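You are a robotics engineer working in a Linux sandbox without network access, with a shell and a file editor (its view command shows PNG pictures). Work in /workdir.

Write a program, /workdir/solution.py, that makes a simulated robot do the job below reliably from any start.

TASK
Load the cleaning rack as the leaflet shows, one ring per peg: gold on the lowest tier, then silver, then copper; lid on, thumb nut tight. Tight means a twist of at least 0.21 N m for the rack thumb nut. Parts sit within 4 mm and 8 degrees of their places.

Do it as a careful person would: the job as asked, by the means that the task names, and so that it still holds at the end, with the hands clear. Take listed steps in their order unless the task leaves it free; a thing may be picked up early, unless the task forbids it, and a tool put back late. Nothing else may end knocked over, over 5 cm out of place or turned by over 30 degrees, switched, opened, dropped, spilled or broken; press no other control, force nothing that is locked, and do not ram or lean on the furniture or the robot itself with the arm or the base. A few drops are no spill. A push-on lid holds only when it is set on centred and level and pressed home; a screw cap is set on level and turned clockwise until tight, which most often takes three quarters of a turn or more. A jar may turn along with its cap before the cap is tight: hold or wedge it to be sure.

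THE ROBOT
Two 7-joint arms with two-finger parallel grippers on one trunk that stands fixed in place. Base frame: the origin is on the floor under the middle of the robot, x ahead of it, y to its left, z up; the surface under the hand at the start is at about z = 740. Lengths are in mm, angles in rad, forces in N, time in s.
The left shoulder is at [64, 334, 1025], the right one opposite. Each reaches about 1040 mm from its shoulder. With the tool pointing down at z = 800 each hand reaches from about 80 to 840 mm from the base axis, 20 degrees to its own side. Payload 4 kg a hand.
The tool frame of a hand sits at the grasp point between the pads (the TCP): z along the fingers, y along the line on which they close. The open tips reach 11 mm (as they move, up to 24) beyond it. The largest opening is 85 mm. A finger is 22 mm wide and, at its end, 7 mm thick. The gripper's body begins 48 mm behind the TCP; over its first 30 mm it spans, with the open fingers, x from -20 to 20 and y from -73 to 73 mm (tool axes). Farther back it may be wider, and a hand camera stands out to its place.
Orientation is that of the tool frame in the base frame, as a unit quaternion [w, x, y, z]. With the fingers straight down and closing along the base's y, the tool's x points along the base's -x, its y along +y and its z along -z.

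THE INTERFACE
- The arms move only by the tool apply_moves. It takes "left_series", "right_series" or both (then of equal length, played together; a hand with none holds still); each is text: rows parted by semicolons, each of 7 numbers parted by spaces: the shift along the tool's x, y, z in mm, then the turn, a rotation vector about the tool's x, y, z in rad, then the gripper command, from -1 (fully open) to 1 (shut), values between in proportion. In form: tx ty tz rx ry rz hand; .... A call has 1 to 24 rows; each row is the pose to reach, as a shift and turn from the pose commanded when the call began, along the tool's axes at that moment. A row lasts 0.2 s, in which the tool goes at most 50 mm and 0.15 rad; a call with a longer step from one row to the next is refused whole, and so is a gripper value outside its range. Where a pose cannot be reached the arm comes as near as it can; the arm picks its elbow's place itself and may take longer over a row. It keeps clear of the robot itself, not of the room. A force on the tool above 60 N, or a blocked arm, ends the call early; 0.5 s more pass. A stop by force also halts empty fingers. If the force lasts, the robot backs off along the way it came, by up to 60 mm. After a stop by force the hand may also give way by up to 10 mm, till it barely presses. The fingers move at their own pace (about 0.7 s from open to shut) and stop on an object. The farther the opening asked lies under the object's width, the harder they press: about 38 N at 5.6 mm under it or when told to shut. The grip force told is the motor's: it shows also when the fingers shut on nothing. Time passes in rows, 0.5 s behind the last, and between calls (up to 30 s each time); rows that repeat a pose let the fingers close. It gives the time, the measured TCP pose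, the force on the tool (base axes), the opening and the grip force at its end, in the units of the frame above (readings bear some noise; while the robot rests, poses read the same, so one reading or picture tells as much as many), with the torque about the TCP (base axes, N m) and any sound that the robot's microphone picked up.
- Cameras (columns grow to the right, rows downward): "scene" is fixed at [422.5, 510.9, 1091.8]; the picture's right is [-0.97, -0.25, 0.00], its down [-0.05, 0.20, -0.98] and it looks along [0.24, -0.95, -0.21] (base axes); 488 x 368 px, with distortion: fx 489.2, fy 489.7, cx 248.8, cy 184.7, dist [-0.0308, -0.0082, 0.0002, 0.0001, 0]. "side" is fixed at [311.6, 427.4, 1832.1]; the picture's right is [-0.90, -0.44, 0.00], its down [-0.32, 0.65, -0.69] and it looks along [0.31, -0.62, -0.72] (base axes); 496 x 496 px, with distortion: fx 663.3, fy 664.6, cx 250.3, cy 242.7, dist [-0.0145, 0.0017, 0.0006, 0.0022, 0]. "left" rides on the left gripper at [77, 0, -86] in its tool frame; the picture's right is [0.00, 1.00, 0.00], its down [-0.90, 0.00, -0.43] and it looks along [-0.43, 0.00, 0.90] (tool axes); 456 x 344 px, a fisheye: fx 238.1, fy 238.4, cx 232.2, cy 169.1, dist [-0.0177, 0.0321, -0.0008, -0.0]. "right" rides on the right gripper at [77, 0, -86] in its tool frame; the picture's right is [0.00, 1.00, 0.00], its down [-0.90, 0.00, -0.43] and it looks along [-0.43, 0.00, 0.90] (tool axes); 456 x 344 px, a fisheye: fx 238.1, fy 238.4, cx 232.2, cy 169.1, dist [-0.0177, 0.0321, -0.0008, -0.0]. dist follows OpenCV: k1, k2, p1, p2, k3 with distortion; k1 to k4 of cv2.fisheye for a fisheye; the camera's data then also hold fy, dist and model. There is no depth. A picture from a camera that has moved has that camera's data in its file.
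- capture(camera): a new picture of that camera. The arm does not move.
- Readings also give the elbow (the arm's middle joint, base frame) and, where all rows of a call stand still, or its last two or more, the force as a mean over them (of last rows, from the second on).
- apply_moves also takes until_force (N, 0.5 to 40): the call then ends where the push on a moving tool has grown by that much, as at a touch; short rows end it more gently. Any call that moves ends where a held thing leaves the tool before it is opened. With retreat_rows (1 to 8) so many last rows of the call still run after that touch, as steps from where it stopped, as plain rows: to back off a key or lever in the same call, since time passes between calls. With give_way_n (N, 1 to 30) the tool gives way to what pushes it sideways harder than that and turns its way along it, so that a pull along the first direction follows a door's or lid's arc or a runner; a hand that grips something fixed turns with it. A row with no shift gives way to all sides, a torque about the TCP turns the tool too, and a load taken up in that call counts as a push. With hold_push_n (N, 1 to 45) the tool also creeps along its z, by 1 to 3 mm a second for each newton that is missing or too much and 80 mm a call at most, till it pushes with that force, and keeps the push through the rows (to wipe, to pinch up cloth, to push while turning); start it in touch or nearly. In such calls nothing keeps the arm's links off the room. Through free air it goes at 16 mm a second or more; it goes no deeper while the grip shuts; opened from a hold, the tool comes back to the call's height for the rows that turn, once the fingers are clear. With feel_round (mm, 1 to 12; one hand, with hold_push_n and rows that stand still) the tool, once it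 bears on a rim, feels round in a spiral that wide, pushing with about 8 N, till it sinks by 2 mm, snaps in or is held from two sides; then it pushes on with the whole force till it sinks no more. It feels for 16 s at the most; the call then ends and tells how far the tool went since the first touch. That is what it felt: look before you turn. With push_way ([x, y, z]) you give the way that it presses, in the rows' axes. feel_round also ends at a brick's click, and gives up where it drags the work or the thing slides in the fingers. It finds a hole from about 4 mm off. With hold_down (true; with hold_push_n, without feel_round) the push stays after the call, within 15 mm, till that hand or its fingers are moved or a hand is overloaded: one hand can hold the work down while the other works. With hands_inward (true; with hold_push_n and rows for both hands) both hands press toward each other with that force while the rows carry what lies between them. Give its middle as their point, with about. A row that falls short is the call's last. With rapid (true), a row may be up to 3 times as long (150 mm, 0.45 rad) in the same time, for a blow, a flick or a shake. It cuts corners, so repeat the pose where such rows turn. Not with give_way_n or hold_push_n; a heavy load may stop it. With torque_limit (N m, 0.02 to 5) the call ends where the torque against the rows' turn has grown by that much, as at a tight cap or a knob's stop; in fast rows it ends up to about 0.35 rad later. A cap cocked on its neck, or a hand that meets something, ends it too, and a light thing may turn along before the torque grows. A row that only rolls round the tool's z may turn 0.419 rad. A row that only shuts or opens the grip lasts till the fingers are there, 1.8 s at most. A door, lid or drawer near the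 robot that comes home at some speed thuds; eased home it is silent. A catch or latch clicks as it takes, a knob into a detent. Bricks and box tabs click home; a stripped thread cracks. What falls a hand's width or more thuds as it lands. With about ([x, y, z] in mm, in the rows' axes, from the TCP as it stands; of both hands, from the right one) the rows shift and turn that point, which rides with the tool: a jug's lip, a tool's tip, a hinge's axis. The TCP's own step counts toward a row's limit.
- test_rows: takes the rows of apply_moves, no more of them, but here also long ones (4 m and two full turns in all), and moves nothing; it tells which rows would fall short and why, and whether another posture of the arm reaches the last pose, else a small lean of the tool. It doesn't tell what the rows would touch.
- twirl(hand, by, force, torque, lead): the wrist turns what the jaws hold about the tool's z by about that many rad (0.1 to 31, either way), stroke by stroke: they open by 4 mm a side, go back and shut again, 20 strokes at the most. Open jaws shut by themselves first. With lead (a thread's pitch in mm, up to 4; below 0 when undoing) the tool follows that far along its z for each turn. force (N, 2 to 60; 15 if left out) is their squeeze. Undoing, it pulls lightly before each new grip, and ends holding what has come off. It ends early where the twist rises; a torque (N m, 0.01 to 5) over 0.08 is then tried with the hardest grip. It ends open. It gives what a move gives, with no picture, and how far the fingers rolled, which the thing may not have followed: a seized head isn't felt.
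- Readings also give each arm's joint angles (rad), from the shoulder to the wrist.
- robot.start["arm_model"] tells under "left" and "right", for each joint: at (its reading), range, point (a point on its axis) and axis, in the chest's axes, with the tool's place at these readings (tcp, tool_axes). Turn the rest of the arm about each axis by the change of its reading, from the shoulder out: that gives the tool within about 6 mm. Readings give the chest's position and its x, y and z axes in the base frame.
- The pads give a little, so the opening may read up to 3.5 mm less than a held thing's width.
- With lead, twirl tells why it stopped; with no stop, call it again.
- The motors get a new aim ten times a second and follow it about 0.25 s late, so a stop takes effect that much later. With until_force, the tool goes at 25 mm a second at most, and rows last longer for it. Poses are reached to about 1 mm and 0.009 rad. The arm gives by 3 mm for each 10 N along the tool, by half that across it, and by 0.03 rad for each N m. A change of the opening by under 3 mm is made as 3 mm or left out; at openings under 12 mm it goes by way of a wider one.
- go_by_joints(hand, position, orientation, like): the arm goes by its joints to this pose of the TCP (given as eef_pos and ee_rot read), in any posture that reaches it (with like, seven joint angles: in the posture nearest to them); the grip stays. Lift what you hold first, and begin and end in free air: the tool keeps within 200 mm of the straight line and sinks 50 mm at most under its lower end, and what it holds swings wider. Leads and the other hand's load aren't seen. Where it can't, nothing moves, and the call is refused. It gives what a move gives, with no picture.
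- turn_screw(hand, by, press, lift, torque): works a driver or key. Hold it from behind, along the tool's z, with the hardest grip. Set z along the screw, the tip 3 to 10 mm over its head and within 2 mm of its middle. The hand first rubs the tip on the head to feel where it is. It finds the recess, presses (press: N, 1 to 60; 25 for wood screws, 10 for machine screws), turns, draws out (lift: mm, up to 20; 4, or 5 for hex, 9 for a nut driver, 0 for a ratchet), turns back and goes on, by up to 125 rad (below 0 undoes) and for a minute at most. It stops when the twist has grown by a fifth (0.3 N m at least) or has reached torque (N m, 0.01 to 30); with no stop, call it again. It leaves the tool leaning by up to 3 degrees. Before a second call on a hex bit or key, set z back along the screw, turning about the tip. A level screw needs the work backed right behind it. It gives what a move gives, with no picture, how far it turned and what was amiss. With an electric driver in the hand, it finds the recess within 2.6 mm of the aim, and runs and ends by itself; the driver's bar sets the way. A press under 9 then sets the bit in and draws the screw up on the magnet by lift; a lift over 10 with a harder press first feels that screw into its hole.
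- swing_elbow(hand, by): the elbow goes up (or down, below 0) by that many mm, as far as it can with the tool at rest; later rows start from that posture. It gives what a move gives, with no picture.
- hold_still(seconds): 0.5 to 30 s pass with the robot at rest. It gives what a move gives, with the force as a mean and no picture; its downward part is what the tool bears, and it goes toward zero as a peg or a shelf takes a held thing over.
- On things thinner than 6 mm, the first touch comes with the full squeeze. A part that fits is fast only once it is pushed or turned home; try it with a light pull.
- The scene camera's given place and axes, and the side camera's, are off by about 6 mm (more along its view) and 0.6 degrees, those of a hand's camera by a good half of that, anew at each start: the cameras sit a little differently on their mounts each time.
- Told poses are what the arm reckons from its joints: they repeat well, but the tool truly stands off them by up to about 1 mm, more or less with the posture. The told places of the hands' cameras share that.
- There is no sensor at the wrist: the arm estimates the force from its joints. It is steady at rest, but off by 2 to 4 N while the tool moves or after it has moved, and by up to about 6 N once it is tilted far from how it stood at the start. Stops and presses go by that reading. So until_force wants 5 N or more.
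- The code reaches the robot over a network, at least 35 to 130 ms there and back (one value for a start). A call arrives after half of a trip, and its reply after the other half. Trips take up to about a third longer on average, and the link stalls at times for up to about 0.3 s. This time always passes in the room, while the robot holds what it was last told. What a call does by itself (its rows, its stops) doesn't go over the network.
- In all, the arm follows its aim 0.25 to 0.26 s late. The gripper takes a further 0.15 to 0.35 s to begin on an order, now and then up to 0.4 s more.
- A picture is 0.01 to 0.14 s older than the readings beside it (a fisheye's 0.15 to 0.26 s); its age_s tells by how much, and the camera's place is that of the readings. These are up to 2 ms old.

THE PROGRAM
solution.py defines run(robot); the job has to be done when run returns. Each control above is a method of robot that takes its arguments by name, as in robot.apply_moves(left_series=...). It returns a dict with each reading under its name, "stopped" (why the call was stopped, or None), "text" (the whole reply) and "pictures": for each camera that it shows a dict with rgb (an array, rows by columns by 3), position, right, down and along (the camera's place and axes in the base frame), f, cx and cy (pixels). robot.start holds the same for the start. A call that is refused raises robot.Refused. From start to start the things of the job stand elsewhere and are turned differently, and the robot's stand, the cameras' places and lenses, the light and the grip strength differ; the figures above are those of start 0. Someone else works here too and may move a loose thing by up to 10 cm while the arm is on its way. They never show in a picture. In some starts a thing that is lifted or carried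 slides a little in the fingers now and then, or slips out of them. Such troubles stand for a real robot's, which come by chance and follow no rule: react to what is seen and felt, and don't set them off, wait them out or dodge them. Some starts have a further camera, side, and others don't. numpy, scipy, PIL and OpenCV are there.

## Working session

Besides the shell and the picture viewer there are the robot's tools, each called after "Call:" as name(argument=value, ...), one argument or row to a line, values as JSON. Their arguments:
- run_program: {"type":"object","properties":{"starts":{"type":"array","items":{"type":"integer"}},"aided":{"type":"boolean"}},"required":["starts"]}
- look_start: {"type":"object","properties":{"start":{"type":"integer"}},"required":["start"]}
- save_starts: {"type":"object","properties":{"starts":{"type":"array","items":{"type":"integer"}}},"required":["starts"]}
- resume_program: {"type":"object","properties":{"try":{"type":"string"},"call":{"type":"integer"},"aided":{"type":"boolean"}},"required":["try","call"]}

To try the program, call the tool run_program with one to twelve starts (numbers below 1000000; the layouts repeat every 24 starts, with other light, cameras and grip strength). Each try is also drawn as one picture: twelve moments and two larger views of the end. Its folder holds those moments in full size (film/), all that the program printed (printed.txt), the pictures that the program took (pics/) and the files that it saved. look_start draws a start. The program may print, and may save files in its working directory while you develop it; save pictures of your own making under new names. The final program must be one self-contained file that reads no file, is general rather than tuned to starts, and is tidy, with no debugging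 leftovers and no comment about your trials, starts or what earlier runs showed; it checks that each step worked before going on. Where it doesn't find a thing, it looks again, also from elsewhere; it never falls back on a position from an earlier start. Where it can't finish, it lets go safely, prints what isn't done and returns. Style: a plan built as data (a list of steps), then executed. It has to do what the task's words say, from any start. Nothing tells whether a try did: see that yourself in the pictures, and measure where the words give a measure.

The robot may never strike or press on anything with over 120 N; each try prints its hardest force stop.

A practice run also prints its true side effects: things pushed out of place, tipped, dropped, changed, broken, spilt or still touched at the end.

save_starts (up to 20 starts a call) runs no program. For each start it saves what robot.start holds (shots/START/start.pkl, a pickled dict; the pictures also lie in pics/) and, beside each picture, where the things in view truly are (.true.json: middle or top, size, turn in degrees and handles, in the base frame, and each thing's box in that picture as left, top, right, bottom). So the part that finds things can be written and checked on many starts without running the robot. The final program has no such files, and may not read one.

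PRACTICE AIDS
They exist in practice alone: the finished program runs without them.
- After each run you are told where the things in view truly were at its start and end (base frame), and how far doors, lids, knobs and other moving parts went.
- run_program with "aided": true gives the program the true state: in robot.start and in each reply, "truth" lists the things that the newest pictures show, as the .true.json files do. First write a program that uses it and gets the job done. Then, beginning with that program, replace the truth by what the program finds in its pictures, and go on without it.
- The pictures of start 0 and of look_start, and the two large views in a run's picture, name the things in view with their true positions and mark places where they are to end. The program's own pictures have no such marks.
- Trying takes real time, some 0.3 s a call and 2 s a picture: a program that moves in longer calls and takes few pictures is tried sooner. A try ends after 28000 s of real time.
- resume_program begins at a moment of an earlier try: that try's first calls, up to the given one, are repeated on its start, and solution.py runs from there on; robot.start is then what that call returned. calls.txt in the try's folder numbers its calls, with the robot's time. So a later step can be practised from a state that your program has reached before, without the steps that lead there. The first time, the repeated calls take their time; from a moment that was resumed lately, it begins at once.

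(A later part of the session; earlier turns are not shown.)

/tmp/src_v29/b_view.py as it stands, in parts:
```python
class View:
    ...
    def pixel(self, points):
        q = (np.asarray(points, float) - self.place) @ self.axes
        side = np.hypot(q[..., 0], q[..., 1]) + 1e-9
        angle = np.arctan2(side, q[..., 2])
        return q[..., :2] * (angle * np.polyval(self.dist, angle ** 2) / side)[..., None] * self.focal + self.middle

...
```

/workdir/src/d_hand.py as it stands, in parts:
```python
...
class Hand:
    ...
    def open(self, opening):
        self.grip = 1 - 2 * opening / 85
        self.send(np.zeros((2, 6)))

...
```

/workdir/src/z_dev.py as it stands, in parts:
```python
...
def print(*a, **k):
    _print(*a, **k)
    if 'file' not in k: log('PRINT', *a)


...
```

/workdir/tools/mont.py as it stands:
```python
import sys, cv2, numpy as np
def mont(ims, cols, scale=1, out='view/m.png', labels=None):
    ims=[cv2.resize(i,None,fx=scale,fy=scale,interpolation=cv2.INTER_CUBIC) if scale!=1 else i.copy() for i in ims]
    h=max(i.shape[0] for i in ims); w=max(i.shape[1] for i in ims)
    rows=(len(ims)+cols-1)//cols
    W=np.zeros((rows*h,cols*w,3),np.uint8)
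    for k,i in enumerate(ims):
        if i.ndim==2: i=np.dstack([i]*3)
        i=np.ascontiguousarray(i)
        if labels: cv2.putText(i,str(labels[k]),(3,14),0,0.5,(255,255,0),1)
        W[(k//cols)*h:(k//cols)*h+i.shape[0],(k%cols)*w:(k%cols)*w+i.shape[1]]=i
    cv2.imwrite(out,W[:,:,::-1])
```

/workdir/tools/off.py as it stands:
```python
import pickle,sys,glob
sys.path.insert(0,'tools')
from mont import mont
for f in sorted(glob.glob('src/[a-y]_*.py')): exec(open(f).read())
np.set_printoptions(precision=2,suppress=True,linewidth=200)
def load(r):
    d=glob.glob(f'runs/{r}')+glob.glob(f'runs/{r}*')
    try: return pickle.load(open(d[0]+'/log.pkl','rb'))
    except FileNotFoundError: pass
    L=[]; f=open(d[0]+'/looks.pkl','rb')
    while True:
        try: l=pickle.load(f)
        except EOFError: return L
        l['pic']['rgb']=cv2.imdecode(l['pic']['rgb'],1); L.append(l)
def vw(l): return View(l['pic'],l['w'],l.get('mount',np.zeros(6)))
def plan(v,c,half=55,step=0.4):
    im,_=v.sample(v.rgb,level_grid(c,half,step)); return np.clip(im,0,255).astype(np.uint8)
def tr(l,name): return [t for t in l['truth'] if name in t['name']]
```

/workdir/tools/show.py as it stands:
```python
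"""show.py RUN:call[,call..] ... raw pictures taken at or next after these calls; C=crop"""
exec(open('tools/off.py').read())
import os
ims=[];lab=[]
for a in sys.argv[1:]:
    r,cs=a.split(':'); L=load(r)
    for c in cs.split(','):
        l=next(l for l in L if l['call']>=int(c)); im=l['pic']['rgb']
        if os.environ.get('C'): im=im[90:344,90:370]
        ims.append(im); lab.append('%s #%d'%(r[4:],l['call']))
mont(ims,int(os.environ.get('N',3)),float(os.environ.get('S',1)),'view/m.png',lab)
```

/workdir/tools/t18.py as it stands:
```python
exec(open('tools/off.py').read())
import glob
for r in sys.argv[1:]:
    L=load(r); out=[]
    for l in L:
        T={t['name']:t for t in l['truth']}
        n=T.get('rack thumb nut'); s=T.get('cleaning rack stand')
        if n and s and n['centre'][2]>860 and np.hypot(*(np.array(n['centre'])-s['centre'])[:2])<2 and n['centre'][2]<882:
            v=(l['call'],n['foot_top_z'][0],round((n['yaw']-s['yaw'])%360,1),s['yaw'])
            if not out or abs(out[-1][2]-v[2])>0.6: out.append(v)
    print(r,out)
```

```bash
cd /workdir; grep -n -A75 "== gold ring 2" runs/044_start3004/out.txt | cut -c1-235; grep -n "survey" runs/044_start3004/out.txt | head -2 | cut -c1-600
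```

```text
37:  161 #87 == gold ring 2 on its peg
38-  163 #89   sight gold[ 728.7 -175.3  756. ] 0.75 h0.2 t0 e[-1.3  0.7  9. ]
39-  171 #92   sight gold[ 730.  -175.5  748. ] 0.80 h0.2 t0 e[-0.   0.5  1. ]
40-  171 #92  pinpoint True gold[ 730.  -175.4  740.2] 1.04 h-4.0 t0 e[ 0.   0.6 -6.8] swing 4.98 
41-  175 #94   lower [ 0.5 -0.3] 50.14 False z 772.90
42-  177 #96  pinch 23.10 touched 10.5
43-  182 #100  inspect L 1 tier[ 784.4 -315.7  752. ] 0.97 h1.7 t1 e[ 1.4 -0.7  0. ] rod [-0.9 -0.9] e [ 1.5 -1.5] free 2 nut False
44-  205 #107    lower  38 False z 770.90
45-  209 #109   put_down
46-  209 #109 PRINT gold ring 2 on its peg: not yet (the ring sits badly in the fingers)
47-  215 #112  unwind [ -4.  16.  -1. 103.  -1.  36.   3.]
48-  216 #114  inspect L 1 tier[ 783.5 -315.2  752. ] 0.96 h1.5 t1 e[ 0.5 -0.2  0. ] rod [-0.8 -0.5] e [ 0.6 -0.7] free 2 nut False
49-  231 #126  survey rack tier[ 783.1 -313.6  752. ] 1.56 h0.8 t1 e[0.1 1.4 0. ] ((tier, 820, -495, 1.40), (tier, 539, -540, 1.40), (lid, 539, -311, 1.40), (nut, 552, -196, 0.90), (silver, 750, -232, 1.20), (silver, 695, -128, 1.10), 
50-  231 #126 recover
51-  234 #128 inspect L 1 tier[ 784.  -314.1  752. ] 0.96 h1.8 t1 e[1.  0.9 0. ] rod [-0.7 -0.7] e [1.3 0.2] free 2 nut False
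52-  236 #130   sight gold[ 640.3 -127.8  756. ] 0.84 h5.3 t0 e[0.3 0.2 0. ]
53-  245 #133   sight gold[ 641.  -127.9  756. ] 0.94 h2.0 t0 e[1.  0.1 0. ]
54-  245 #133  pinpoint True gold[ 641.  -127.9  756. ] 0.92 h2.0 t0 e[1.  0.1 0. ] swing 65.00 
55-  249 #135   lower [0.9 0.1] 34.46 True z 778.20
56-  250 #136  pinch 22.10 
57-  255 #139  inspect L 1 tier[ 783.6 -314.3  752. ] 0.97 h1.4 t1 e[0.6 0.7 0. ] rod [-0.4 -0.7] e [ 1.2 -0. ] free 2 nut False
58-  265 #142  regard gold[ 768.1 -286.4  782.7] 0.92 h2.0 t59 e[1.1 0.6 0.7] hold [-9.6 -1.  20.9] tilt 0
59-  267 #143  lower [-0.8 -1.3] 23 True z 782.40
60-  274 #147 inspect L 1 tier[ 783.7 -314.9  752. ] 0.89 h1.6 t1 e[0.7 0.1 0. ] rod [-0.6 -0.5] e [ 1.2 -0.4] free 1 nut False
61-  274 #147 == gold ring 3 on its peg
62-  285 #151    lower [ 0.4 -0.6] 20.58 True z 793.80
63-  287 #152   pinch 16.00 
64-  298 #157   inspect L 1 tier[ 785.1 -314.5  752. ] 0.86 h0.5 t-0 e[ 1.1 -0.5  0. ] rod [-0.4 -0.9] e [ 0.7 -0.4] free 1 nut False
65-  298 #157  turn_top
66-  300 #159   sight silver[ 750.9 -231.6  756. ] 0.83 h1.6 t0 e[0.9 0.4 0. ]
67-  308 #162   sight silver[ 750.9 -231.7  756. ] 0.91 h2.1 t0 e[0.9 0.3 0. ]
68-  308 #162  pinpoint True silver[ 750.9 -231.7  756. ] 1.23 h2.2 t0 e[0.9 0.3 0. ] swing -50.06 
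69-  313 #165   sight silver[ 696.3 -128.2  756. ] 0.85 h3.4 t0 e[ 1.3 -0.2  0. ]
70-  320 #168   sight silver[ 696.2 -127.6  756. ] 0.95 h1.1 t0 e[1.2 0.4 0. ]
71-  320 #168  pinpoint True silver[ 696.2 -127.6  756. ] 1.10 h-0.0 t0 e[1.2 0.4 0. ] swing 29.91 
72-  324 #171   sight copper[ 696.2 -179.8  756. ] 0.69 h1.8 t0 e[1.2 0.2 0. ]
73-  332 #174   sight copper[ 696.  -179.9  756. ] 0.90 h1.9 t0 e[1.  0.1 0. ]
74-  332 #174  pinpoint True copper[ 696.  -179.9  756. ] 0.90 h3.0 t0 e[1.  0.1 0. ] swing -10.07 
75-  336 #177   sight silver[ 640.9 -179.9  756. ] 0.87 h2.3 t0 e[0.9 0.1 0. ]
76-  344 #180   sight silver[ 641.1 -179.7  756. ] 0.95 h2.8 t0 e[1.1 0.3 0. ]
77-  344 #180  pinpoint True silver[ 641.1 -179.7  756. ] 0.87 h2.0 t0 e[1.1 0.3 0. ] swing 35.01 
78-  348 #183   sight copper[ 645.6 -230.3  740. ] 0.42 h-30.3 t0 e[  5.6   1.7 -16. ]
79-  356 #186   sight copper[ 640.7 -231.9  756. ] 0.80 h3.0 t0 e[0.7 0.1 0. ]
80-  356 #186  pinpoint True copper[ 640.7 -231.9  756. ] 0.73 h-24.9 t0 e[0.7 0.1 0. ] swing 50.14 
81-  366 #189   unwind [ -2.  16.   2. 103.  -3.  37.   6.]
82-  368 #191   sight copper[ 750.7 -127.9  756. ] 0.80 h3.6 t0 e[0.7 0.1 0. ]
83-  375 #194   sight copper[ 750.9 -127.9  756. ] 0.93 h2.5 t0 e[0.9 0.1 0. ]
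84-  375 #194  pinpoint True copper[ 750.9 -127.9  756. ] 0.67 h-2.4 t0 e[0.9 0.1 0. ] swing -0.06 
85-  381 #197   sight None
86-  381 #197  pinpoint False silver[ 742.1 -736.7  756. ] 0.44 h69.3 t0 swing 60.00 
87-  382 #199   sight None
88-  382 #199  pinpoint False copper[ 770.  -714.2  756. ] 0.36 h53.7 t0 swing 55.00 
89-  382 #199 PRINT gold ring 3 on its peg: not yet (no gold ring can be taken)
90-  389 #202  unwind [ -3.  16.   0. 103.  -2.  36.   5.]
91-  390 #204  inspect L 1 tier[ 785.1 -313.9  752. ] 0.86 h1.9 t-0 e[1.1 0.1 0. ] rod [-0.5 -0.9] e [0.6 0.1] free 1 nut False
92-  406 #216  survey rack tier[ 784.2 -313.4  752. ] 1.39 h1.7 t-0 e[0.2 0.6 0. ] ((tier, 820, -494, 1.60), (tier, 540, -540, 1.30), (lid, 539, -311, 1.50), (nut, 552, -196, 1.00), (silver, 750, -232, 1.20), (silver, 695, -128, 1.10),
93-  406 #216 recover
94-  408 #218 inspect L 1 tier[ 785.1 -314.   752. ] 0.87 h1.7 t120 e[1.1 0.  0. ] rod [-0.7 -0.8] e [0.4 0.2] free 1 nut False
95-  410 #220   sight silver[ 750.7 -232.   756. ] 0.79 h2.4 t0 e[0.7 0.  0. ]
96-  419 #223   sight silver[ 750.7 -231.8  756. ] 0.94 h0.9 t0 e[0.7 0.2 0. ]
97-  419 #223  pinpoint True silver[ 750.7 -231.8  756. ] 1.24 h2.9 t0 e[0.7 0.2 0. ] swing -50.04 
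98-  423 #226   sight silver[ 695.5 -127.   756. ] 0.84 h2.6 t0 e[0.5 1.  0. ]
99-  432 #229   sight silver[ 696.4 -127.9  756. ] 0.95 h1.2 t0 e[1.4 0.1 0. ]
100-  432 #229  pinpoint True silver[ 696.4 -127.9  756. ] 1.13 h4.7 t0 e[1.4 0.1 0. ] swing 65.01 
101-  437 #232   sight silver[ 640.8 -180.8  756. ] 0.82 h0.1 t0 e[ 0.8 -0.8  0. ]
102-  446 #235   sight silver[ 641.1 -180.   756. ] 0.93 h1.4 t0 e[ 1.1 -0.   0. ]
103-  446 #235  pinpoint True silver[ 641.1 -180.   756. ] 1.11 h3.9 t0 e[ 1.1 -0.   0. ] swing 70.00 
104-  451 #238   sight copper[ 751.2 -127.5  756. ] 0.82 h3.7 t0 e[1.2 0.5 0. ]
105-  458 #241   sight copper[ 751.1 -128.   756. ] 0.94 h1.3 t0 e[1.1 0.  0. ]
106-  458 #241  pinpoint True copper[ 751.1 -128.   756. ] 0.89 h0.5 t0 e[1.1 0.  0. ] swing -0.05 
107-  462 #244   sight copper[ 696.2 -180.1  756. ] 0.78 h3.1 t0 e[ 1.2 -0.1  0. ]
108-  470 #247   sight copper[ 696.4 -179.9  756. ] 0.92 h1.6 t0 e[1.4 0.1 0. ]
109-  470 #247  pinpoint True copper[ 696.4 -179.9  756. ] 0.76 h-35.5 t0 e[1.4 0.1 0. ] swing 30.15 
110-  474 #250   sight copper[ 645.  -229.5  740. ] 0.56 h-14.9 t0 e[  5.    2.5 -16. ]
111-  482 #253   sight copper[ 641.  -232.1  756. ] 0.81 h3.7 t0 e[ 1.  -0.1  0. ]
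112-  482 #253  pinpoint True copper[ 641.  -232.1  756. ] 0.63 h-34.9 t0 e[ 1.  -0.1  0. ] swing 49.84 
4:   28 #16 survey rack stand[ 782.9 -309.7  740. ] 1.12 h-1.3 t0 e[0.9 5.3 0. ] ((tier, 821, -490, 1.70), (tier, 688, -441, 1.70), (tier, 540, -536, 1.40), (lid, 538, -307, 1.00), (nut, 551, -192, 1.00), (silver, 749, -228, 1.30), (silver, 694, -124, 1.10), (silver, 639, -176, 1.00), (gold, 728, -172, 0.90), (gold, 695, -227, 0.90), (gold, 639, -124, 0.80), (copper, 749, -124, 0.80), (copper, 640, -229, 0.70), (copper, 693, -175, 0.70))
13:   86 #48 survey rack stand[ 784.5 -314.6  740. ] 0.87 h1.6 t0 e[2.5 0.4 0. ] ((tier, 687, -446, 1.70), (tier, 539, -540, 1.60), (tier, 820, -495, 1.30), (lid, 539, -311, 1.50), (nut, 551, -194, 1.00), (silver, 641, -180, 1.30), (gold, 695, -232, 1.20), (silver, 696, -128, 1.20), (silver, 750, -232, 1.10), (gold, 729, -175, 1.00), (gold, 640, -126, 1.00), (copper, 751, -128, 0.90), (copper, 697, -179, 0.80), (copper, 638, -231, 0.70))
```

```bash
cd /workdir; cat tools/t28.py; python3 tools/t28.py runs/044_* 2>&1 | cut -c1-250 | tail -30; python3 tools/t18.py runs/044_* 2>&1 | cut -c1-200 | tail -14
```

```text
"""true yaws of stand and stacked tiers at each inspect, when they change"""
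exec(open('tools/off.py').read())
for r in sys.argv[1:]:
    L=load(r); last={}; out=[]
    for l in L:
        s=tr(l,'stand')
        if not s: continue
        s=s[0]; cur={'S':s['yaw']}
        for t in l['truth']:
            if apart(t['centre'],s['centre'])<5 and t['name'] in('peg tier','rack lid') and t['centre'][2]<860: cur['T%d'%round((t['centre'][2]-736)/30)]=t['yaw']
        ch={k:v for k,v in cur.items() if k not in last or abs(wrap(v-last[k]))>=2}
        if ch: out.append('#%d '%l['call']+' '.join('%s%s'%(k,'%+d'%wrap(v-last[k]) if k in last else '=%d'%v) for k,v in ch.items())); last.update(ch)
    print(r,' | '.join(out),'  END',{k:int(v%120) for k,v in last.items()})
Traceback (most recent call last):
  File "/workdir/tools/t28.py", line 4, in <module>
    L=load(r); last={}; out=[]
  File "<string>", line 8, in load
IndexError: list index out of range
Traceback (most recent call last):
  File "/workdir/tools/t18.py", line 4, in <module>
    L=load(r); out=[]
  File "<string>", line 8, in load
IndexError: list index out of range
```

```bash
cd /workdir; cat tools/off.py; R=$(cd runs; ls -d 044_*); python3 tools/t28.py $R 2>&1 | cut -c1-250 | tail -30; python3 tools/t18.py $R 2>&1 | cut -c1-200 | tail -14; C=1 S=1.7 N=4 python3 tools/show.py 044_start3004:89,92,100,102,130,159,216,218
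```

```text
import pickle,sys,glob
sys.path.insert(0,'tools')
from mont import mont
for f in sorted(glob.glob('src/[a-y]_*.py')): exec(open(f).read())
np.set_printoptions(precision=2,suppress=True,linewidth=200)
def load(r):
    d=glob.glob(f'runs/{r}')+glob.glob(f'runs/{r}*')
    try: return pickle.load(open(d[0]+'/log.pkl','rb'))
    except FileNotFoundError: pass
    L=[]; f=open(d[0]+'/looks.pkl','rb')
    while True:
        try: l=pickle.load(f)
        except EOFError: return L
        l['pic']['rgb']=cv2.imdecode(l['pic']['rgb'],1); L.append(l)
def vw(l): return View(l['pic'],l['w'],l.get('mount',np.zeros(6)))
def plan(v,c,half=55,step=0.4):
    im,_=v.sample(v.rgb,level_grid(c,half,step)); return np.clip(im,0,255).astype(np.uint8)
def tr(l,name): return [t for t in l['truth'] if name in t['name']]
044_start3000 #5 S=85 | #69 T1=-32 | #119 T1+120 | #158 T2=-32 | #206 T2+120 | #246 T3=-32 | #294 S+3 T3+119 T2+3 T1+3 | #334 T4=87   END {'S': 88, 'T1': 91, 'T2': 91, 'T3': 87, 'T4': 87}
044_start3002 #5 S=141 | #70 T1=-29 | #120 T1+121 | #159 T2=-29 | #207 T2+121 | #249 T3=-28 | #299 S+6 T3+117 T2+6 T1+6 | #343 T4=30 | #455 S-6 T3-6 T2-6 T1-5 T4-6   END {'S': 21, 'T1': 93, 'T2': 92, 'T3': 83, 'T4': 24}
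044_start3004 #6 S=100 | #68 T1=-29 | #157 T1-121   END {'S': 100, 'T1': 90}
044_start3006 #5 S=-107 | #67 T1=-35 | #119 T1+120 | #159 T2=-35 | #209 S+3 T1+2 T2+121 | #248 T3=-34 | #297 T3+119 | #364 T4=-95 | #471 T4-2   END {'S': 16, 'T1': 87, 'T2': 86, 'T3': 85, 'T4': 23}
044_start3008 #5 S=9 | #68 T1=-33 | #116 T1-119 | #157 T2=-153 | #207 T2-119 | #247 T3=-32 | #298 T3+113 | #327 T3+7 | #347 T4=148 | #369 T2+2   END {'S': 9, 'T1': 88, 'T2': 90, 'T3': 88, 'T4': 28}
044_start3010 #5 S=-140 | #67 T1=-34 | #115 T1-120 | #158 T2=-34 | #208 T2-121 | #248 T3=85 | #298 T3-128 | #329 T3+8 | #350 T4=-96 | #509 S-2 T3-3 T1-2 T2-2 T4-3   END {'S': 98, 'T1': 84, 'T2': 83, 'T3': 82, 'T4': 21}
044_start3012 #5 S=67 | #67 T1=-33 | #115 T1-119 | #159 T2=-32 | #209 T2+117 | #251 T3=-35 | #301 T3-119 | #340 T4=-93 | #351 S+2 T1+2 | #464 S-4 T3-4 T1-4 T2-3 T4-5   END {'S': 65, 'T1': 86, 'T2': 82, 'T3': 82, 'T4': 22}
044_start3014 #5 S=-118 | #68 T1=-32 | #116 T1-119 | #155 T2=-33 | #203 T2-118 | #244 T3=-31 | #292 T3-120 | #332 T4=-31   END {'S': 2, 'T1': 89, 'T2': 89, 'T3': 89, 'T4': 89}
044_start3016 #5 S=131 | #68 T1=-34 | #120 T1+121 | #159 T2=-34 | #209 T2+120 | #251 T3=86 | #299 T3+120 | #341 T4=-93 | #463 T3-2 T1-2 T4-3   END {'S': 11, 'T1': 85, 'T2': 86, 'T3': 84, 'T4': 24}
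044_start3018 #5 S=114 | #67 T1=-39 | #115 T1-119 | #162 T2=-158 | #212 T2+120 | #273 T3=-38 | #323 S+5 T2+4 T3+120 T1+5 | #364 T4=140 | #483 S-2 T2-2 T3-2 T1-2 T4-3   END {'S': 117, 'T1': 85, 'T2': 84, 'T3': 80, 'T4': 17}
044_start3020 #5 S=-108 | #68 T1=-40 | #117 T1-120 | #157 T2=-41 | #207 S-5 T2-120 T1-5 | #247 T3=78 | #297 S-4 T3-119 T2-3 T1-3 | #337 T4=138 | #452 T3-2 T2-2 T4-2   END {'S': 3, 'T1': 72, 'T2': 74, 'T3': 77, 'T4': 16}
044_start3022 #5 S=54 | #67 T1=-31 | #115 T1-121 | #155 T2=-31 | #204 T2+121 | #246 T3=-30 | #296 T3+121 | #338 T4=151 | #462 S-12 T3-13 T2-12 T1-12 T4-14   END {'S': 42, 'T1': 76, 'T2': 78, 'T3': 78, 'T4': 17}
044_start3000 [(364, 869.0, 137.0, 89.0), (455, 862.0, 117.0, 88.0)]
044_start3002 [(373, 869.0, 339.0, 146.0), (455, 862.0, 316.0, 141.0)]
044_start3004 []
044_start3006 [(384, 869.0, 65.0, -104.0), (471, 862.0, 40.0, -105.0)]
044_start3008 [(363, 872.0, 114.0, 9.0), (369, 869.0, 113.0, 10.0), (457, 862.0, 88.0, 10.0)]
044_start3010 [(370, 869.0, 359.0, -140.0), (509, 862.0, 332.0, -142.0)]
044_start3012 [(371, 869.0, 269.0, 69.0), (464, 862.0, 242.0, 65.0)]
044_start3014 [(362, 869.0, 186.0, -118.0), (452, 862.0, 162.0, -118.0)]
044_start3016 [(372, 869.0, 325.0, 132.0), (463, 862.0, 306.0, 130.0)]
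044_start3018 [(394, 869.0, 343.0, 120.0), (483, 862.0, 316.0, 117.0)]
044_start3020 [(367, 869.0, 359.0, -116.0), (452, 862.0, 342.0, -118.0)]
044_start3022 [(368, 869.0, 274.0, 53.0), (462, 862.0, 247.0, 42.0)]
```

View /workdir/view/m.png

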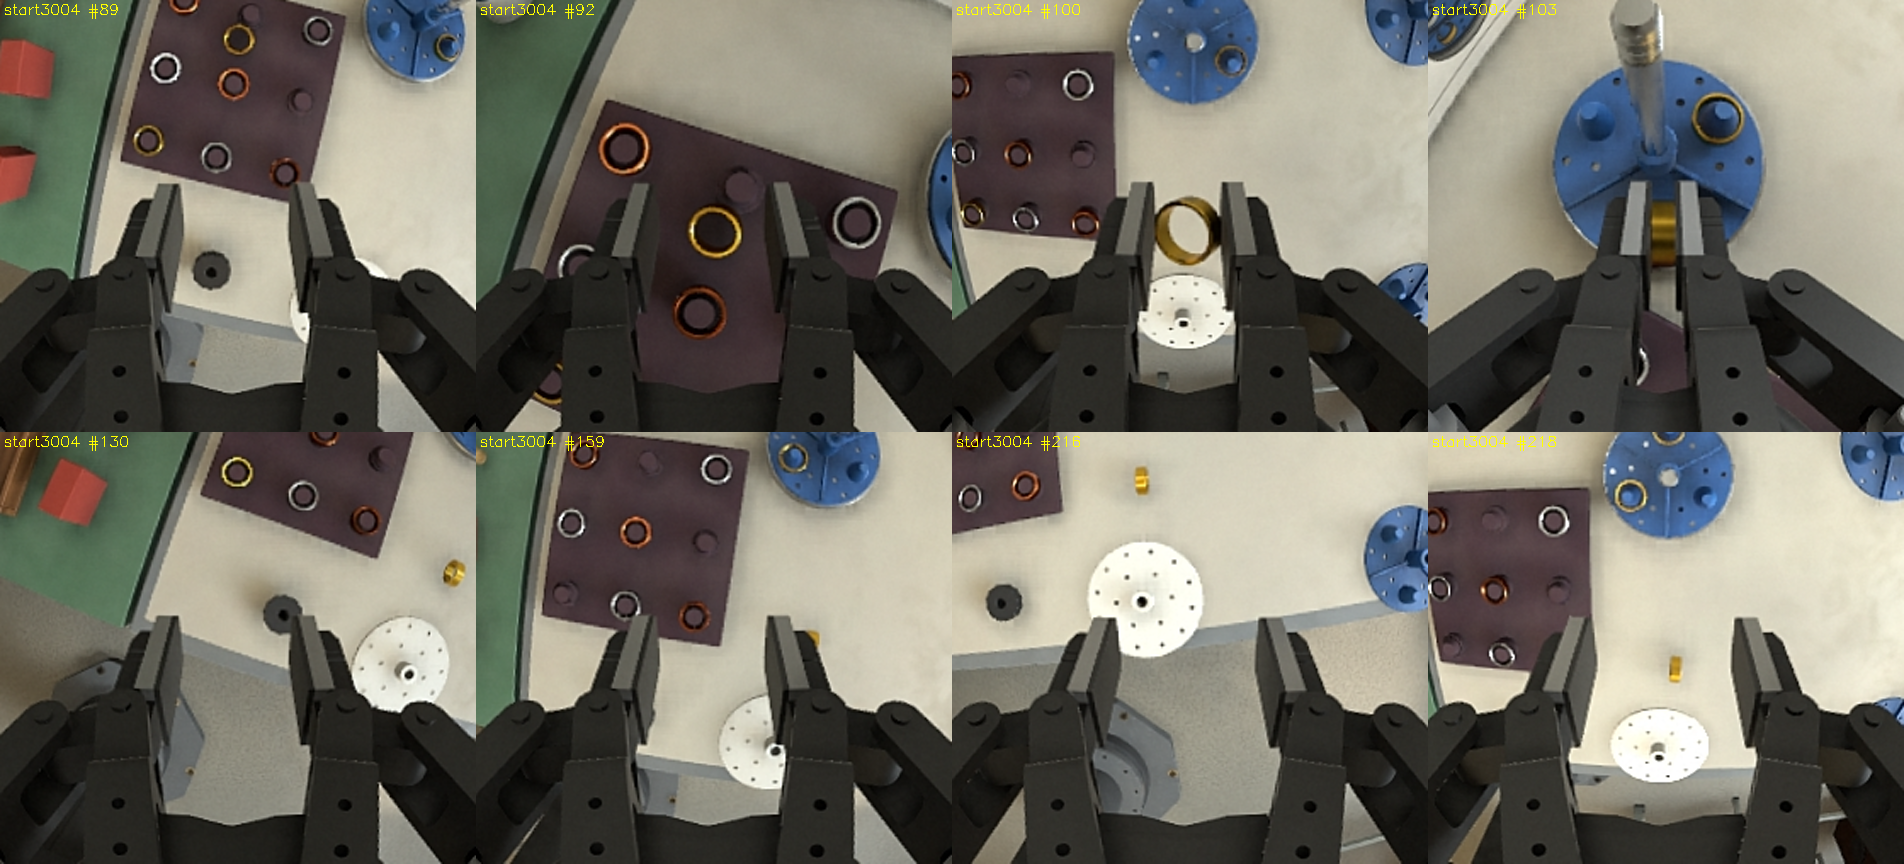

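```bash
cd /workdir; ls shots | tr '\n' ' '; python3 - <<'E'
import json,glob,os
for d in sorted(glob.glob('shots/*'),key=lambda d:int(os.path.basename(d))):
    seen=set()
    for f in glob.glob(d+'/pics/*.true.json'):
        T=json.load(open(f)); T=T if isinstance(T,list) else T.get('things',T)
        for t in T:
            if any(k in t['name'] for k in('plain','rack ','peg tier')) and (t.get('tilt',0)>4 or ('plain' in t['name'] and abs(t['centre'][2]-760)>1.5)):
                seen.add((t['name'],tuple(t['centre']),t.get('tilt'),tuple(t['foot_top_z'])))
    if seen: print(d,seen)
E
python3 - <<'E'
import os,sys
os.chdir('/workdir')
exec(open('tools/off.py').read())
for d in sorted(glob.glob('runs/*_start*')):
    if not os.path.exists(d+'/looks.pkl'): continue
    f=open(d+'/looks.pkl','rb'); seen={}
    for i in range(6):
        try: l=pickle.load(f)
        except EOFError: break
        if l['call']>20: break
        for t in l['truth']:
            if any(k in t['name'] for k in('plain','rack ','peg tier')) and (t.get('tilt',0)>4 or ('plain' in t['name'] and abs(t['centre'][2]-760)>1.5)): seen[t['name']]=(t['centre'],t.get('tilt'),t['foot_top_z'])
    if seen: print(d,int(d.split('start')[1])%24,seen)
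E
```

```text
0 1 10 11 12 13 14 15 16 17 18 19 2 20 21 22 23 3 4 5 6 7 8 9 shots/4 {('plain gold ring', (730.0, -176.0, 756.0), 23, (747.0, 765.0))}
runs/021_start4 4 {'plain gold ring': ([730.0, -176.0, 756.0], 23, [747.0, 765.0])}
runs/037_start1012 4 {'plain gold ring': ([730.0, -176.0, 756.0], 23, [747.0, 765.0])}
runs/044_start3004 4 {'plain gold ring': ([730.0, -176.0, 756.0], 23, [747.0, 765.0])}
```

```bash
cd /workdir; for r in 021_start4 037_start1012 038_start1012; do echo == $r; grep -n -A7 -E "pinpoint True gold\[ 7(2[6-9]|3[0-3])" runs/$r/out.txt | cut -c1-200; done; grep -E "#(9[0-9]|10[0-9]) " runs/044_start3004/moves.txt | cut -c1-210
```

```text
== 021_start4
== 037_start1012
60:  254 #131  pinpoint True gold[ 729.7 -173.7  748. ] 1.09 h-3.3 t0 e[-0.3  2.3  1. ] swing 4.96 
61-  258 #133   lower [-1.4 -1.6] 41.86 False z 773.50
62-  260 #135  pinch 22.80 touched 3.4
63-  266 #139  inspect L 1 tier[ 785.1 -312.2  752. ] 0.80 h1.6 t4 e[1.1 1.8 0. ] rod [-0.6 -0.2] e [0.4 1.6] free 1 nut False
64-  274 #142  regard gold[ 762.  -287.6  782.8] 1.09 h-3.3 t57 e[ 1.   2.4 -0.2] hold [-14.   -1.   22.7] tilt 22
65-  277 #143  lower [5.6 1.2] 23 True z 784.90
66-  283 #147 inspect L 1 tier[ 785.1 -313.5  752. ] 0.73 h-0.0 t4 e[1.1 0.5 0. ] rod [-0.9  0.4] e [0.2 0.9] free 0 nut False
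67-  283 #147 == tier 1 in line
== 038_start1012
 164.5 #90 pinpoint n 4 [ 721.6 -177.6  944.5] h 5 l 40 q [ -9  38 -32  93  48  18 -33] f [-0.3  2.1  0.6] mz -0.29 w 35.7 0.0   
 170.6 #91 pinpoint n 10 [ 722.7 -177.4  812.1] h 5 l 40 q [ 14  47   5  99  50 -10 -46] f [-0.7  0.5  1.3] mz -0.18 w 35.7 0.0 {'until_force': 12}  
 171.7 #93 pinch n 2 [ 722.8 -177.4  812.5] h 5 l 40 q [ 14  47   5  99  50 -10 -46] f [-0.5  0.5  1.2] mz -0.17 w 35.7 0.1   
 175.0 #94 pinch n 13 [ 722.9 -177.7  772.9] h 5 l 40 q [ 17  52  10 100  44 -16 -43] f [-0.1 -0.2  0.6] mz -0.01 w 35.7 0.5 {'until_force': 10} stopped in row 13 (right hand): the force on the tool changed by 
 176.0 #95 pinch n 2 [ 723.  -177.8  773.9] h 5 l 40 q [ 17  52  10 100  45 -16 -43] f [-0.9 -2.3 -1.5] mz 0.17 w 35.7 0.0   
 177.4 #96 pinch n 2 [ 723.8 -182.4  774.4] h 5 l 41 q [ 18  52  12 100  43 -17 -43] f [-0.4 -0.8  3.2] mz -0.52 w 23.1 43.2   
 179.2 #97 load_peg n 6 [ 724.3 -178.7  944.7] h 5 l 40 q [-10  38 -32  93  50  18 -34] f [ 0.3  0.1 -0.5] mz -0.09 w 23.1 43.9   
 180.1 #98 load_peg n 2 [ 724.  -182.2  944.8] h 5 l 41 q [ -8  37 -30  94  51  16 -37] f [ 0.2  2.3 -1.9] mz -0.36 w 23.1 43.6   
 181.9 #99 inspect n 6 [ 725.8 -316.3  945.1] h -0 l 12 q [-15  50 -38  58  32  69 -17] f [ 1.1 -0.4  0. ] mz -0.04 w 23.1 44.5   
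 185.1 #101 load_peg n 11 [ 759.7 -283.8  945.1] h -63 l 40 q [ 18  53  -6  54  47  71 -95] f [ 2.8 -1.5 -3. ] mz -0.31 w 23.1 43.3   
 191.3 #102 load_peg n 10 [ 760.5 -284.3  809. ] h -63 l 40 q [  18   62   -3   61   50   59 -107] f [3.2 0.9 1.3] mz -0.28 w 8.0 43.5 {'until_force': 12}  
 193.0 #104 put_down n 5 [ 759.8 -285.   945.5] h -63 l 40 q [ 17  53  -6  54  47  71 -95] f [1.7 1.3 0.3] mz -0.26 w 8.0 43.4   
 195.6 #105 put_down n 10 [ 627.1 -323.2  944.8] h -4 l 40 q [ -4  23  -8 116  73   8 -76] f [0.8 0.6 0.8] mz -0.11 w 8.0 43.5   
 202.0 #106 put_down n 11 [ 626.5 -323.3  802.3] h -4 l 40 q [ 33  49  44 123  41 -33 -60] f [1.3 1.8 1.1] mz -0.15 w 8.0 44.0 {'until_force': 12}  
 205.1 #107 put_down n 12 [ 626.9 -323.7  770.9] h -4 l 40 q [ 33  54  44 123  37 -37 -59] f [0.7 1.1 2.3] mz -0.05 w 8.0 43.5 {'until_force': 7} stopped in row 12 (right hand): the force on the tool changed by
 206.3 #108 put_down n 2 [ 626.5 -323.9  770.6] h -5 l 40 q [ 33  54  44 123  37 -37 -59] f [1.  0.2 0.8] mz -0.07 w 16.4 0.0   
 208.7 #109 put_down n 6 [ 626.8 -325.1  945.6] h -5 l 40 q [ -5  22  -9 115  70   8 -74] f [-0.5  2.5 -1.2] mz -0.31 w 16.4 0.0   
```

```bash
cd /workdir; cat src/b_view.py
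```

```text
class View:
    """A picture of the hand's fisheye camera, with its mount error taken out."""

    def __init__(self, picture, opening, mount):
        self.rgb = picture['rgb'].astype(np.float32)
        self.blue = self.rgb[..., 2] - self.rgb[..., 0]
        self.grey = self.rgb.mean(2)
        self.focal = np.array([picture['f'], picture.get('fy', picture['f'])])
        self.middle = np.array([picture['cx'], picture['cy']])
        self.dist = np.r_[picture['dist'][3::-1], 1.0]
        self.told_place = np.array(picture['position'], float)
        u, _, vt = np.linalg.svd(np.array([picture[k] for k in ('right', 'down', 'along')]).T)
        self.told_axes = u @ vt
        self.remount(mount)
        self.clear = self._unhidden(opening)

    def remount(self, mount):
        self.mount, self.place = mount, self.told_place + self.told_axes @ mount[:3]
        self.axes = self.told_axes @ turn(mount[3:])
        return self

    def pixel(self, points):
        q = (np.asarray(points, float) - self.place) @ self.axes
        side = np.hypot(q[..., 0], q[..., 1]) + 1e-9
        angle = np.arctan2(side, q[..., 2])
        return q[..., :2] * (angle * np.polyval(self.dist, angle ** 2) / side)[..., None] * self.focal + self.middle

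    def _unhidden(self, opening):
        """Mask of the pixels that neither the gripper nor the lens rim covers."""
        tool = self.told_axes @ np.array([[0, 1, 0], [-0.902, 0, -0.431], [-0.431, 0, 0.902]])
        tcp = self.told_place - tool @ CAMERA
        half, tip = opening / 2, tip_reach(opening)
        hulls = [[(x, y, z) for x in (-20, 20) for y in (-30, 0, 30) for z in (-52, -100)]]
        for s in (-1, 1):
            hulls.append([(x, s * y, z) for x in (-11, 11) for y, z in
                          ((half, tip), (half + 8, tip), (half, tip - 40), (half + 15, tip - 40))])
            hulls.append([(x, s * y, z) for x in (-19, 19) for y, z in
                          ((half + 1, tip - 40), (half + 25, tip - 43), (6, -70), (62, -70))])
        hidden = np.zeros(self.grey.shape, np.uint8)
        for hull in hulls:
            cv2.fillConvexPoly(hidden, cv2.convexHull(self.pixel(tcp + np.array(hull) @ tool.T).astype(np.int32)), 1)
        rows, columns = np.indices(hidden.shape)
        hidden[np.hypot(columns - self.middle[0], rows - self.middle[1]) > 1.08 * self.focal[0]] = 1
        return 1.0 - cv2.dilate(hidden, np.ones((5, 5), np.uint8)).astype(np.float32)

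    def sample(self, image, points):
        """Values of the image at a 2D array of points, and which of them are in sight."""
        uv = self.pixel(points).astype(np.float32)
        return (cv2.remap(image, uv, None, cv2.INTER_CUBIC, borderMode=cv2.BORDER_REPLICATE),
                cv2.remap(self.clear, uv, None, cv2.INTER_LINEAR) > 0.99)

    def grain(self, point):
        """Size of a pixel at that point."""
        return np.linalg.norm(point - self.place) / self.focal[0]

    def slant(self, point):
        """The line of sight through the point, per unit of height."""
        return (point - self.place) / (point[2] - self.place[2])


def level_grid(centre, half, step):
    line = np.arange(-half, half + step / 2, step)
    x, y = np.meshgrid(line, line)
    return np.asarray(centre) + np.stack([x, y, np.zeros_like(x)], -1)


def find_circles(view, image, centre, reach, radii, count=1):
    """Level circles near the centre, best first, as (middle, share of the outline that is an edge)."""
    step = min(0.8 * view.grain(centre), max(radii) / 8)
    grid = level_grid(centre, reach + max(radii) + 3 * step, step)
    plan, seen = view.sample(image, grid)
    plan = cv2.GaussianBlur(plan, (0, 0), 0.8)
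    gx, gy = (np.atleast_3d(cv2.Sobel(plan, -1, *way, scale=1 / 8)) for way in ((1, 0), (0, 1)))
    seen = cv2.erode(seen.astype(np.float32), np.ones((3, 3)))
    weight = seen / ((gx * gx + gy * gy).mean(2) + 1.5 ** 2)
    offsets = level_grid(np.zeros(3), (int(max(radii) / step) + 2) * step, step)
    distance, angle = np.hypot(offsets[..., 0], offsets[..., 1]), np.arctan2(offsets[..., 1], offsets[..., 0])
    band = sum(np.exp(-((distance - r) / step) ** 2) / r for r in radii).astype(np.float32)
    band /= band.sum()

    def gather(field, kernel):
        return cv2.filter2D(field, -1, kernel.astype(np.float32), borderType=cv2.BORDER_CONSTANT)

    score = (gather((gx * gx - gy * gy).mean(2) * weight, band * np.cos(2 * angle))
             + gather((2 * gx * gy).mean(2) * weight, band * np.sin(2 * angle))) / np.maximum(gather(seen, band), 0.6)
    score[np.hypot(grid[..., 0] - centre[0], grid[..., 1] - centre[1]) > reach] = -1
    found = []
    for _ in range(count):
        best = np.unravel_index(score.argmax(), score.shape)
        found.append((grid[best], float(score[best])))
        cv2.circle(score, best[::-1], int(1.5 * max(radii) / step), -1, -1)
    return found


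def fit_circle(view, image, centre, radii, reach=2.0):
    """Refines a level circle; gives its middle, how much larger it is, and the share of the outline that fits."""
    grain = view.grain(centre)
    ways = spoke(np.arange(0.0, 360.0, 4.0))
    terms = np.c_[ways[:, :2], np.ones(len(ways))]
    grown = 0.0
    for window in (max(reach, 2 * grain), 2 * grain, 1.5 * grain):
        offsets = np.linspace(-window, window, 33)
        strength, seen = 0.0, True
        for radius in radii:
            points = centre + (radius + grown + offsets)[None, :, None] * ways[:, None]
            (outer, a), (inner, b) = (view.sample(image, points + s * grain * ways[:, None]) for s in (0.6, -0.6))
            strength = strength + np.linalg.norm(np.atleast_3d(outer - inner), axis=2)
            seen = seen & (a & b).all(1)
        peak = strength.argmax(1)
        good = seen & (peak > 0) & (peak < len(offsets) - 1) & (strength.max(1) > 4)
        if good.sum() < 12:
            return centre, grown, 0.0
        trust = good * np.sqrt(np.minimum(strength.max(1) / np.median(strength.max(1)[good]), 1.5))
        miss = offsets[peak]
        for scale in (4.0, 2.0, 1.0, 0.7, 0.5, 0.5):
            w = trust / np.sqrt(1 + (miss / (scale * grain)) ** 4)
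            shift = np.linalg.lstsq(np.r_[terms * w[:, None], 0.1 * np.eye(3)], np.r_[offsets[peak] * w, 0, 0, 0], None)[0]
            miss = offsets[peak] - terms @ shift
        centre, grown = centre + at(shift, 0), grown + shift[2]
    return centre, grown, float((good & (np.abs(miss) < 0.6 * grain)).sum() / max(seen.sum(), 0.5 * len(ways)))


def standing_out(view, image, spots, surroundings, rank):
    """For each row of spots, the share that is brighter than the surrounding point of that rank."""
    value, seen = view.sample(image, spots)
    lead = (value - np.sort([view.sample(image, points)[0] for points in surroundings], 0)[rank]).clip(0)
    return (lead / (lead + 6) * seen).sum(1) / np.maximum(seen.sum(1), seen.shape[1] / 2)


def peg_bearing(view, centre):
    """Bearing of a peg on the tier's plate, by its drain holes, its ribs and its pegs' light tips."""
    angles, thirds, blur = np.arange(0.0, 120.0, 0.5), np.array([0, 120, 240]), 1.2 * view.grain(centre)
    ways = spoke(np.arange(0, 360, 45))
    holes = np.stack([centre + radius * spoke(angles + angle) for radius, angle in TIER_HOLES], 1)
    pegs = centre + PEG_ORBIT * spoke(angles[:, None] + thirds)
    along = angles[:, None] + np.repeat(thirds + 60, 12)
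    ribs = centre + UP + np.tile(np.linspace(14, 42, 12), 3)[:, None] * spoke(along)
    score = (standing_out(view, -view.blue, holes, [holes + (2 + blur) * way for way in ways], -2)
             + 0.7 * standing_out(view, view.grey, ribs, [ribs + (1.2 + blur) * spoke(along + a) for a in (-90, 90)], -1)
             + 0.3 * standing_out(view, view.grey, pegs + (PEG_HEIGHT - PLATE) * UP, [pegs + 6 * (UP + way) for way in ways], 4))
    offsets = wrap(angles - angles[score.argmax()], 120)
    near = np.maximum(score - 0.7 * score.max(), 0) * (np.abs(offsets) < 4)
    return angles[score.argmax()] + near @ offsets / (near.sum() + 1e-9)


def colours(view, centre, inner, outer):
    """Colours of a level band round the centre; a single black one if it is hidden."""
    values, seen = view.sample(view.rgb, centre + np.linspace(inner, outer, 6)[:, None, None] * spoke(np.arange(0, 360, 6.0)))
    return values[seen].clip(0) if seen.mean() > 0.25 else np.zeros((1, 3))


def tint(view, centre, inner, outer):
    return np.median(colours(view, centre, inner, outer), 0)


def blueness(view, centre, inner, outer, percentile=75):
    band = colours(view, centre, inner, outer) + 1
    return np.percentile(np.log(band[:, 2] / band[:, 0]), percentile)


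def ridge(view, centre, inner, outer):
    """Share of a level band that stands out both from what lies inside it and from what lies round it."""
    radii = (inner + outer) / 2 + np.array([-1, 0, 1]) * (0.62 * (outer - inner) + 1.3 * view.grain(centre))
    (inside, band, around), seen = view.sample(view.rgb, centre + radii[:, None, None] * spoke(np.arange(0, 360, 6.0)))
    contrast = np.sqrt(((band - inside) * (band - around)).sum(1).clip(0))[seen.all(0)]
    return float((contrast / (contrast + 8)).sum() / max(len(contrast), 36))
```

```bash
cd /workdir; python3 - <<'E'
exec(open('tools/off.py').read())
L=load('044_start3004')
ims=[]
for c,pt in ((92,[738,-177,756]),(162,[750,-180,756]),(174,[750,-180,756]),(194,[750,-180,756])):
    l=next(l for l in L if l['call']>=c); v=vw(l); u=v.pixel(np.array(pt,float)).astype(int)
    im=l['pic']['rgb'][max(u[1]-40,0):u[1]+40,max(u[0]-40,0):u[0]+40].astype(float)
    im=(255*(im/255)**0.55).astype(np.uint8)
    ims.append(cv2.resize(im,(480,480),interpolation=cv2.INTER_CUBIC))
import json
from PIL import Image
p=np.array(Image.open('shots/4/pics/000_scene.png').convert('RGB'))
T=json.load(open('shots/4/pics/000_scene.true.json')); T=T if isinstance(T,list) else T['things']
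b=[t for t in T if t['name']=='plain gold ring' and t['centre'][0]==730][0]; print(b)
k=[k for k in b if 'box' in k][0]; x,y=int((b[k][0]+b[k][2])/2),int((b[k][1]+b[k][3])/2)
im=(255*(p[y-30:y+30,x-30:x+30]/255)**0.55).astype(np.uint8); ims.append(cv2.resize(im,(480,480),interpolation=cv2.INTER_CUBIC))
mont(ims,3,1,'view/m.png',list('abcde'))
E
python3 - <<'E'
import glob,re,numpy as np,collections
out=collections.defaultdict(list)
for f in sorted(glob.glob('/workdir/runs/0[34][0-9]_*/moves.txt')):
    if int(f.split('/')[-2][:3])<35: continue
    prev=None
    for l in open(f):
        m=re.match(r'\s*\S+ #(\d+) (\S+) n (\d+) \[([^\]]*)\].* w (\S+) (\S+)',l)
        if not m: continue
        p=np.array(m[4].split(),float); w=float(m[5])
        if m[2]=='pinch' and m[3]=='2' and prev is not None and float(m[6])>15 and prev[1]>w+3:
            out[round(w/4)*4].append((round(float(np.hypot(*(p-prev[0])[:2])),1),w,f.split('/')[-2],m[1]))
        prev=(p,w)
for k,v in sorted(out.items()):
    v.sort(reverse=True); print(k,len(v),np.percentile([x[0] for x in v],[50,90]),v[:6])
E
```

```text
{'name': 'plain gold ring', 'centre': [730.0, -176.0, 756.0], 'size': [22.0, 22.0, 8.0], 'yaw': -93.0, 'tilt': 23, 'foot_top_z': [747.0, 765.0], 'box': [245, 195, 255, 203]}
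0 1 [0.2 0.2] [(0.2, 0.0, '039_start1220', '54')]
4 3 [0.5  0.66] [(0.7, 2.9, '035_start2', '126'), (0.5, 3.8, '036_start1', '413'), (0.2, 2.2, '041_start2', '167')]
8 23 [0.8  1.56] [(2.8, 7.2, '044_start3020', '342'), (2.1, 7.2, '044_start3012', '345'), (1.6, 7.6, '043_start2030', '365'), (1.4, 7.6, '039_start1220', '77'), (1.2, 7.5, '043_start2034', '570'), (1.1, 7.6, '044_start3000', '339')]
16 227 [0.2 1. ] [(1.9, 16.4, '044_start3002', '292'), (1.9, 16.3, '044_start3006', '202'), (1.9, 16.3, '043_start2026', '143'), (1.8, 16.0, '044_start3020', '290'), (1.7, 16.1, '037_start1013', '110'), (1.6, 16.0, '037_start1025', '294')]
20 34 [0.4  1.27] [(1.8, 21.8, '043_start2018', '285'), (1.7, 21.8, '043_start2018', '254'), (1.3, 21.8, '044_start3008', '274'), (1.3, 21.8, '043_start2018', '144'), (1.2, 21.8, '043_start2018', '359'), (1.0, 21.9, '037_start1012', '82')]
24 260 [0.8 1.8] [(6.0, 22.8, '037_start1012', '135'), (4.7, 23.1, '044_start3004', '96'), (3.7, 24.4, '043_start2038', '273'), (2.6, 22.1, '037_start1025', '257'), (2.6, 22.1, '037_start1025', '217'), (2.3, 22.0, '044_start3002', '186')]
28 3 [0.1 0.1] [(0.1, 29.9, '043_start2026', '398'), (0.1, 29.9, '037_start1008', '388'), (0.0, 29.9, '044_start3014', '351')]
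32 27 [0.2 0.4] [(1.0, 30.3, '043_start2018', '430'), (0.6, 30.4, '044_start3006', '372'), (0.4, 30.3, '044_start3008', '355'), (0.4, 30.3, '037_start1012', '385'), (0.3, 30.4, '044_start3020', '356'), (0.3, 30.4, '039_start1220', '424')]
```

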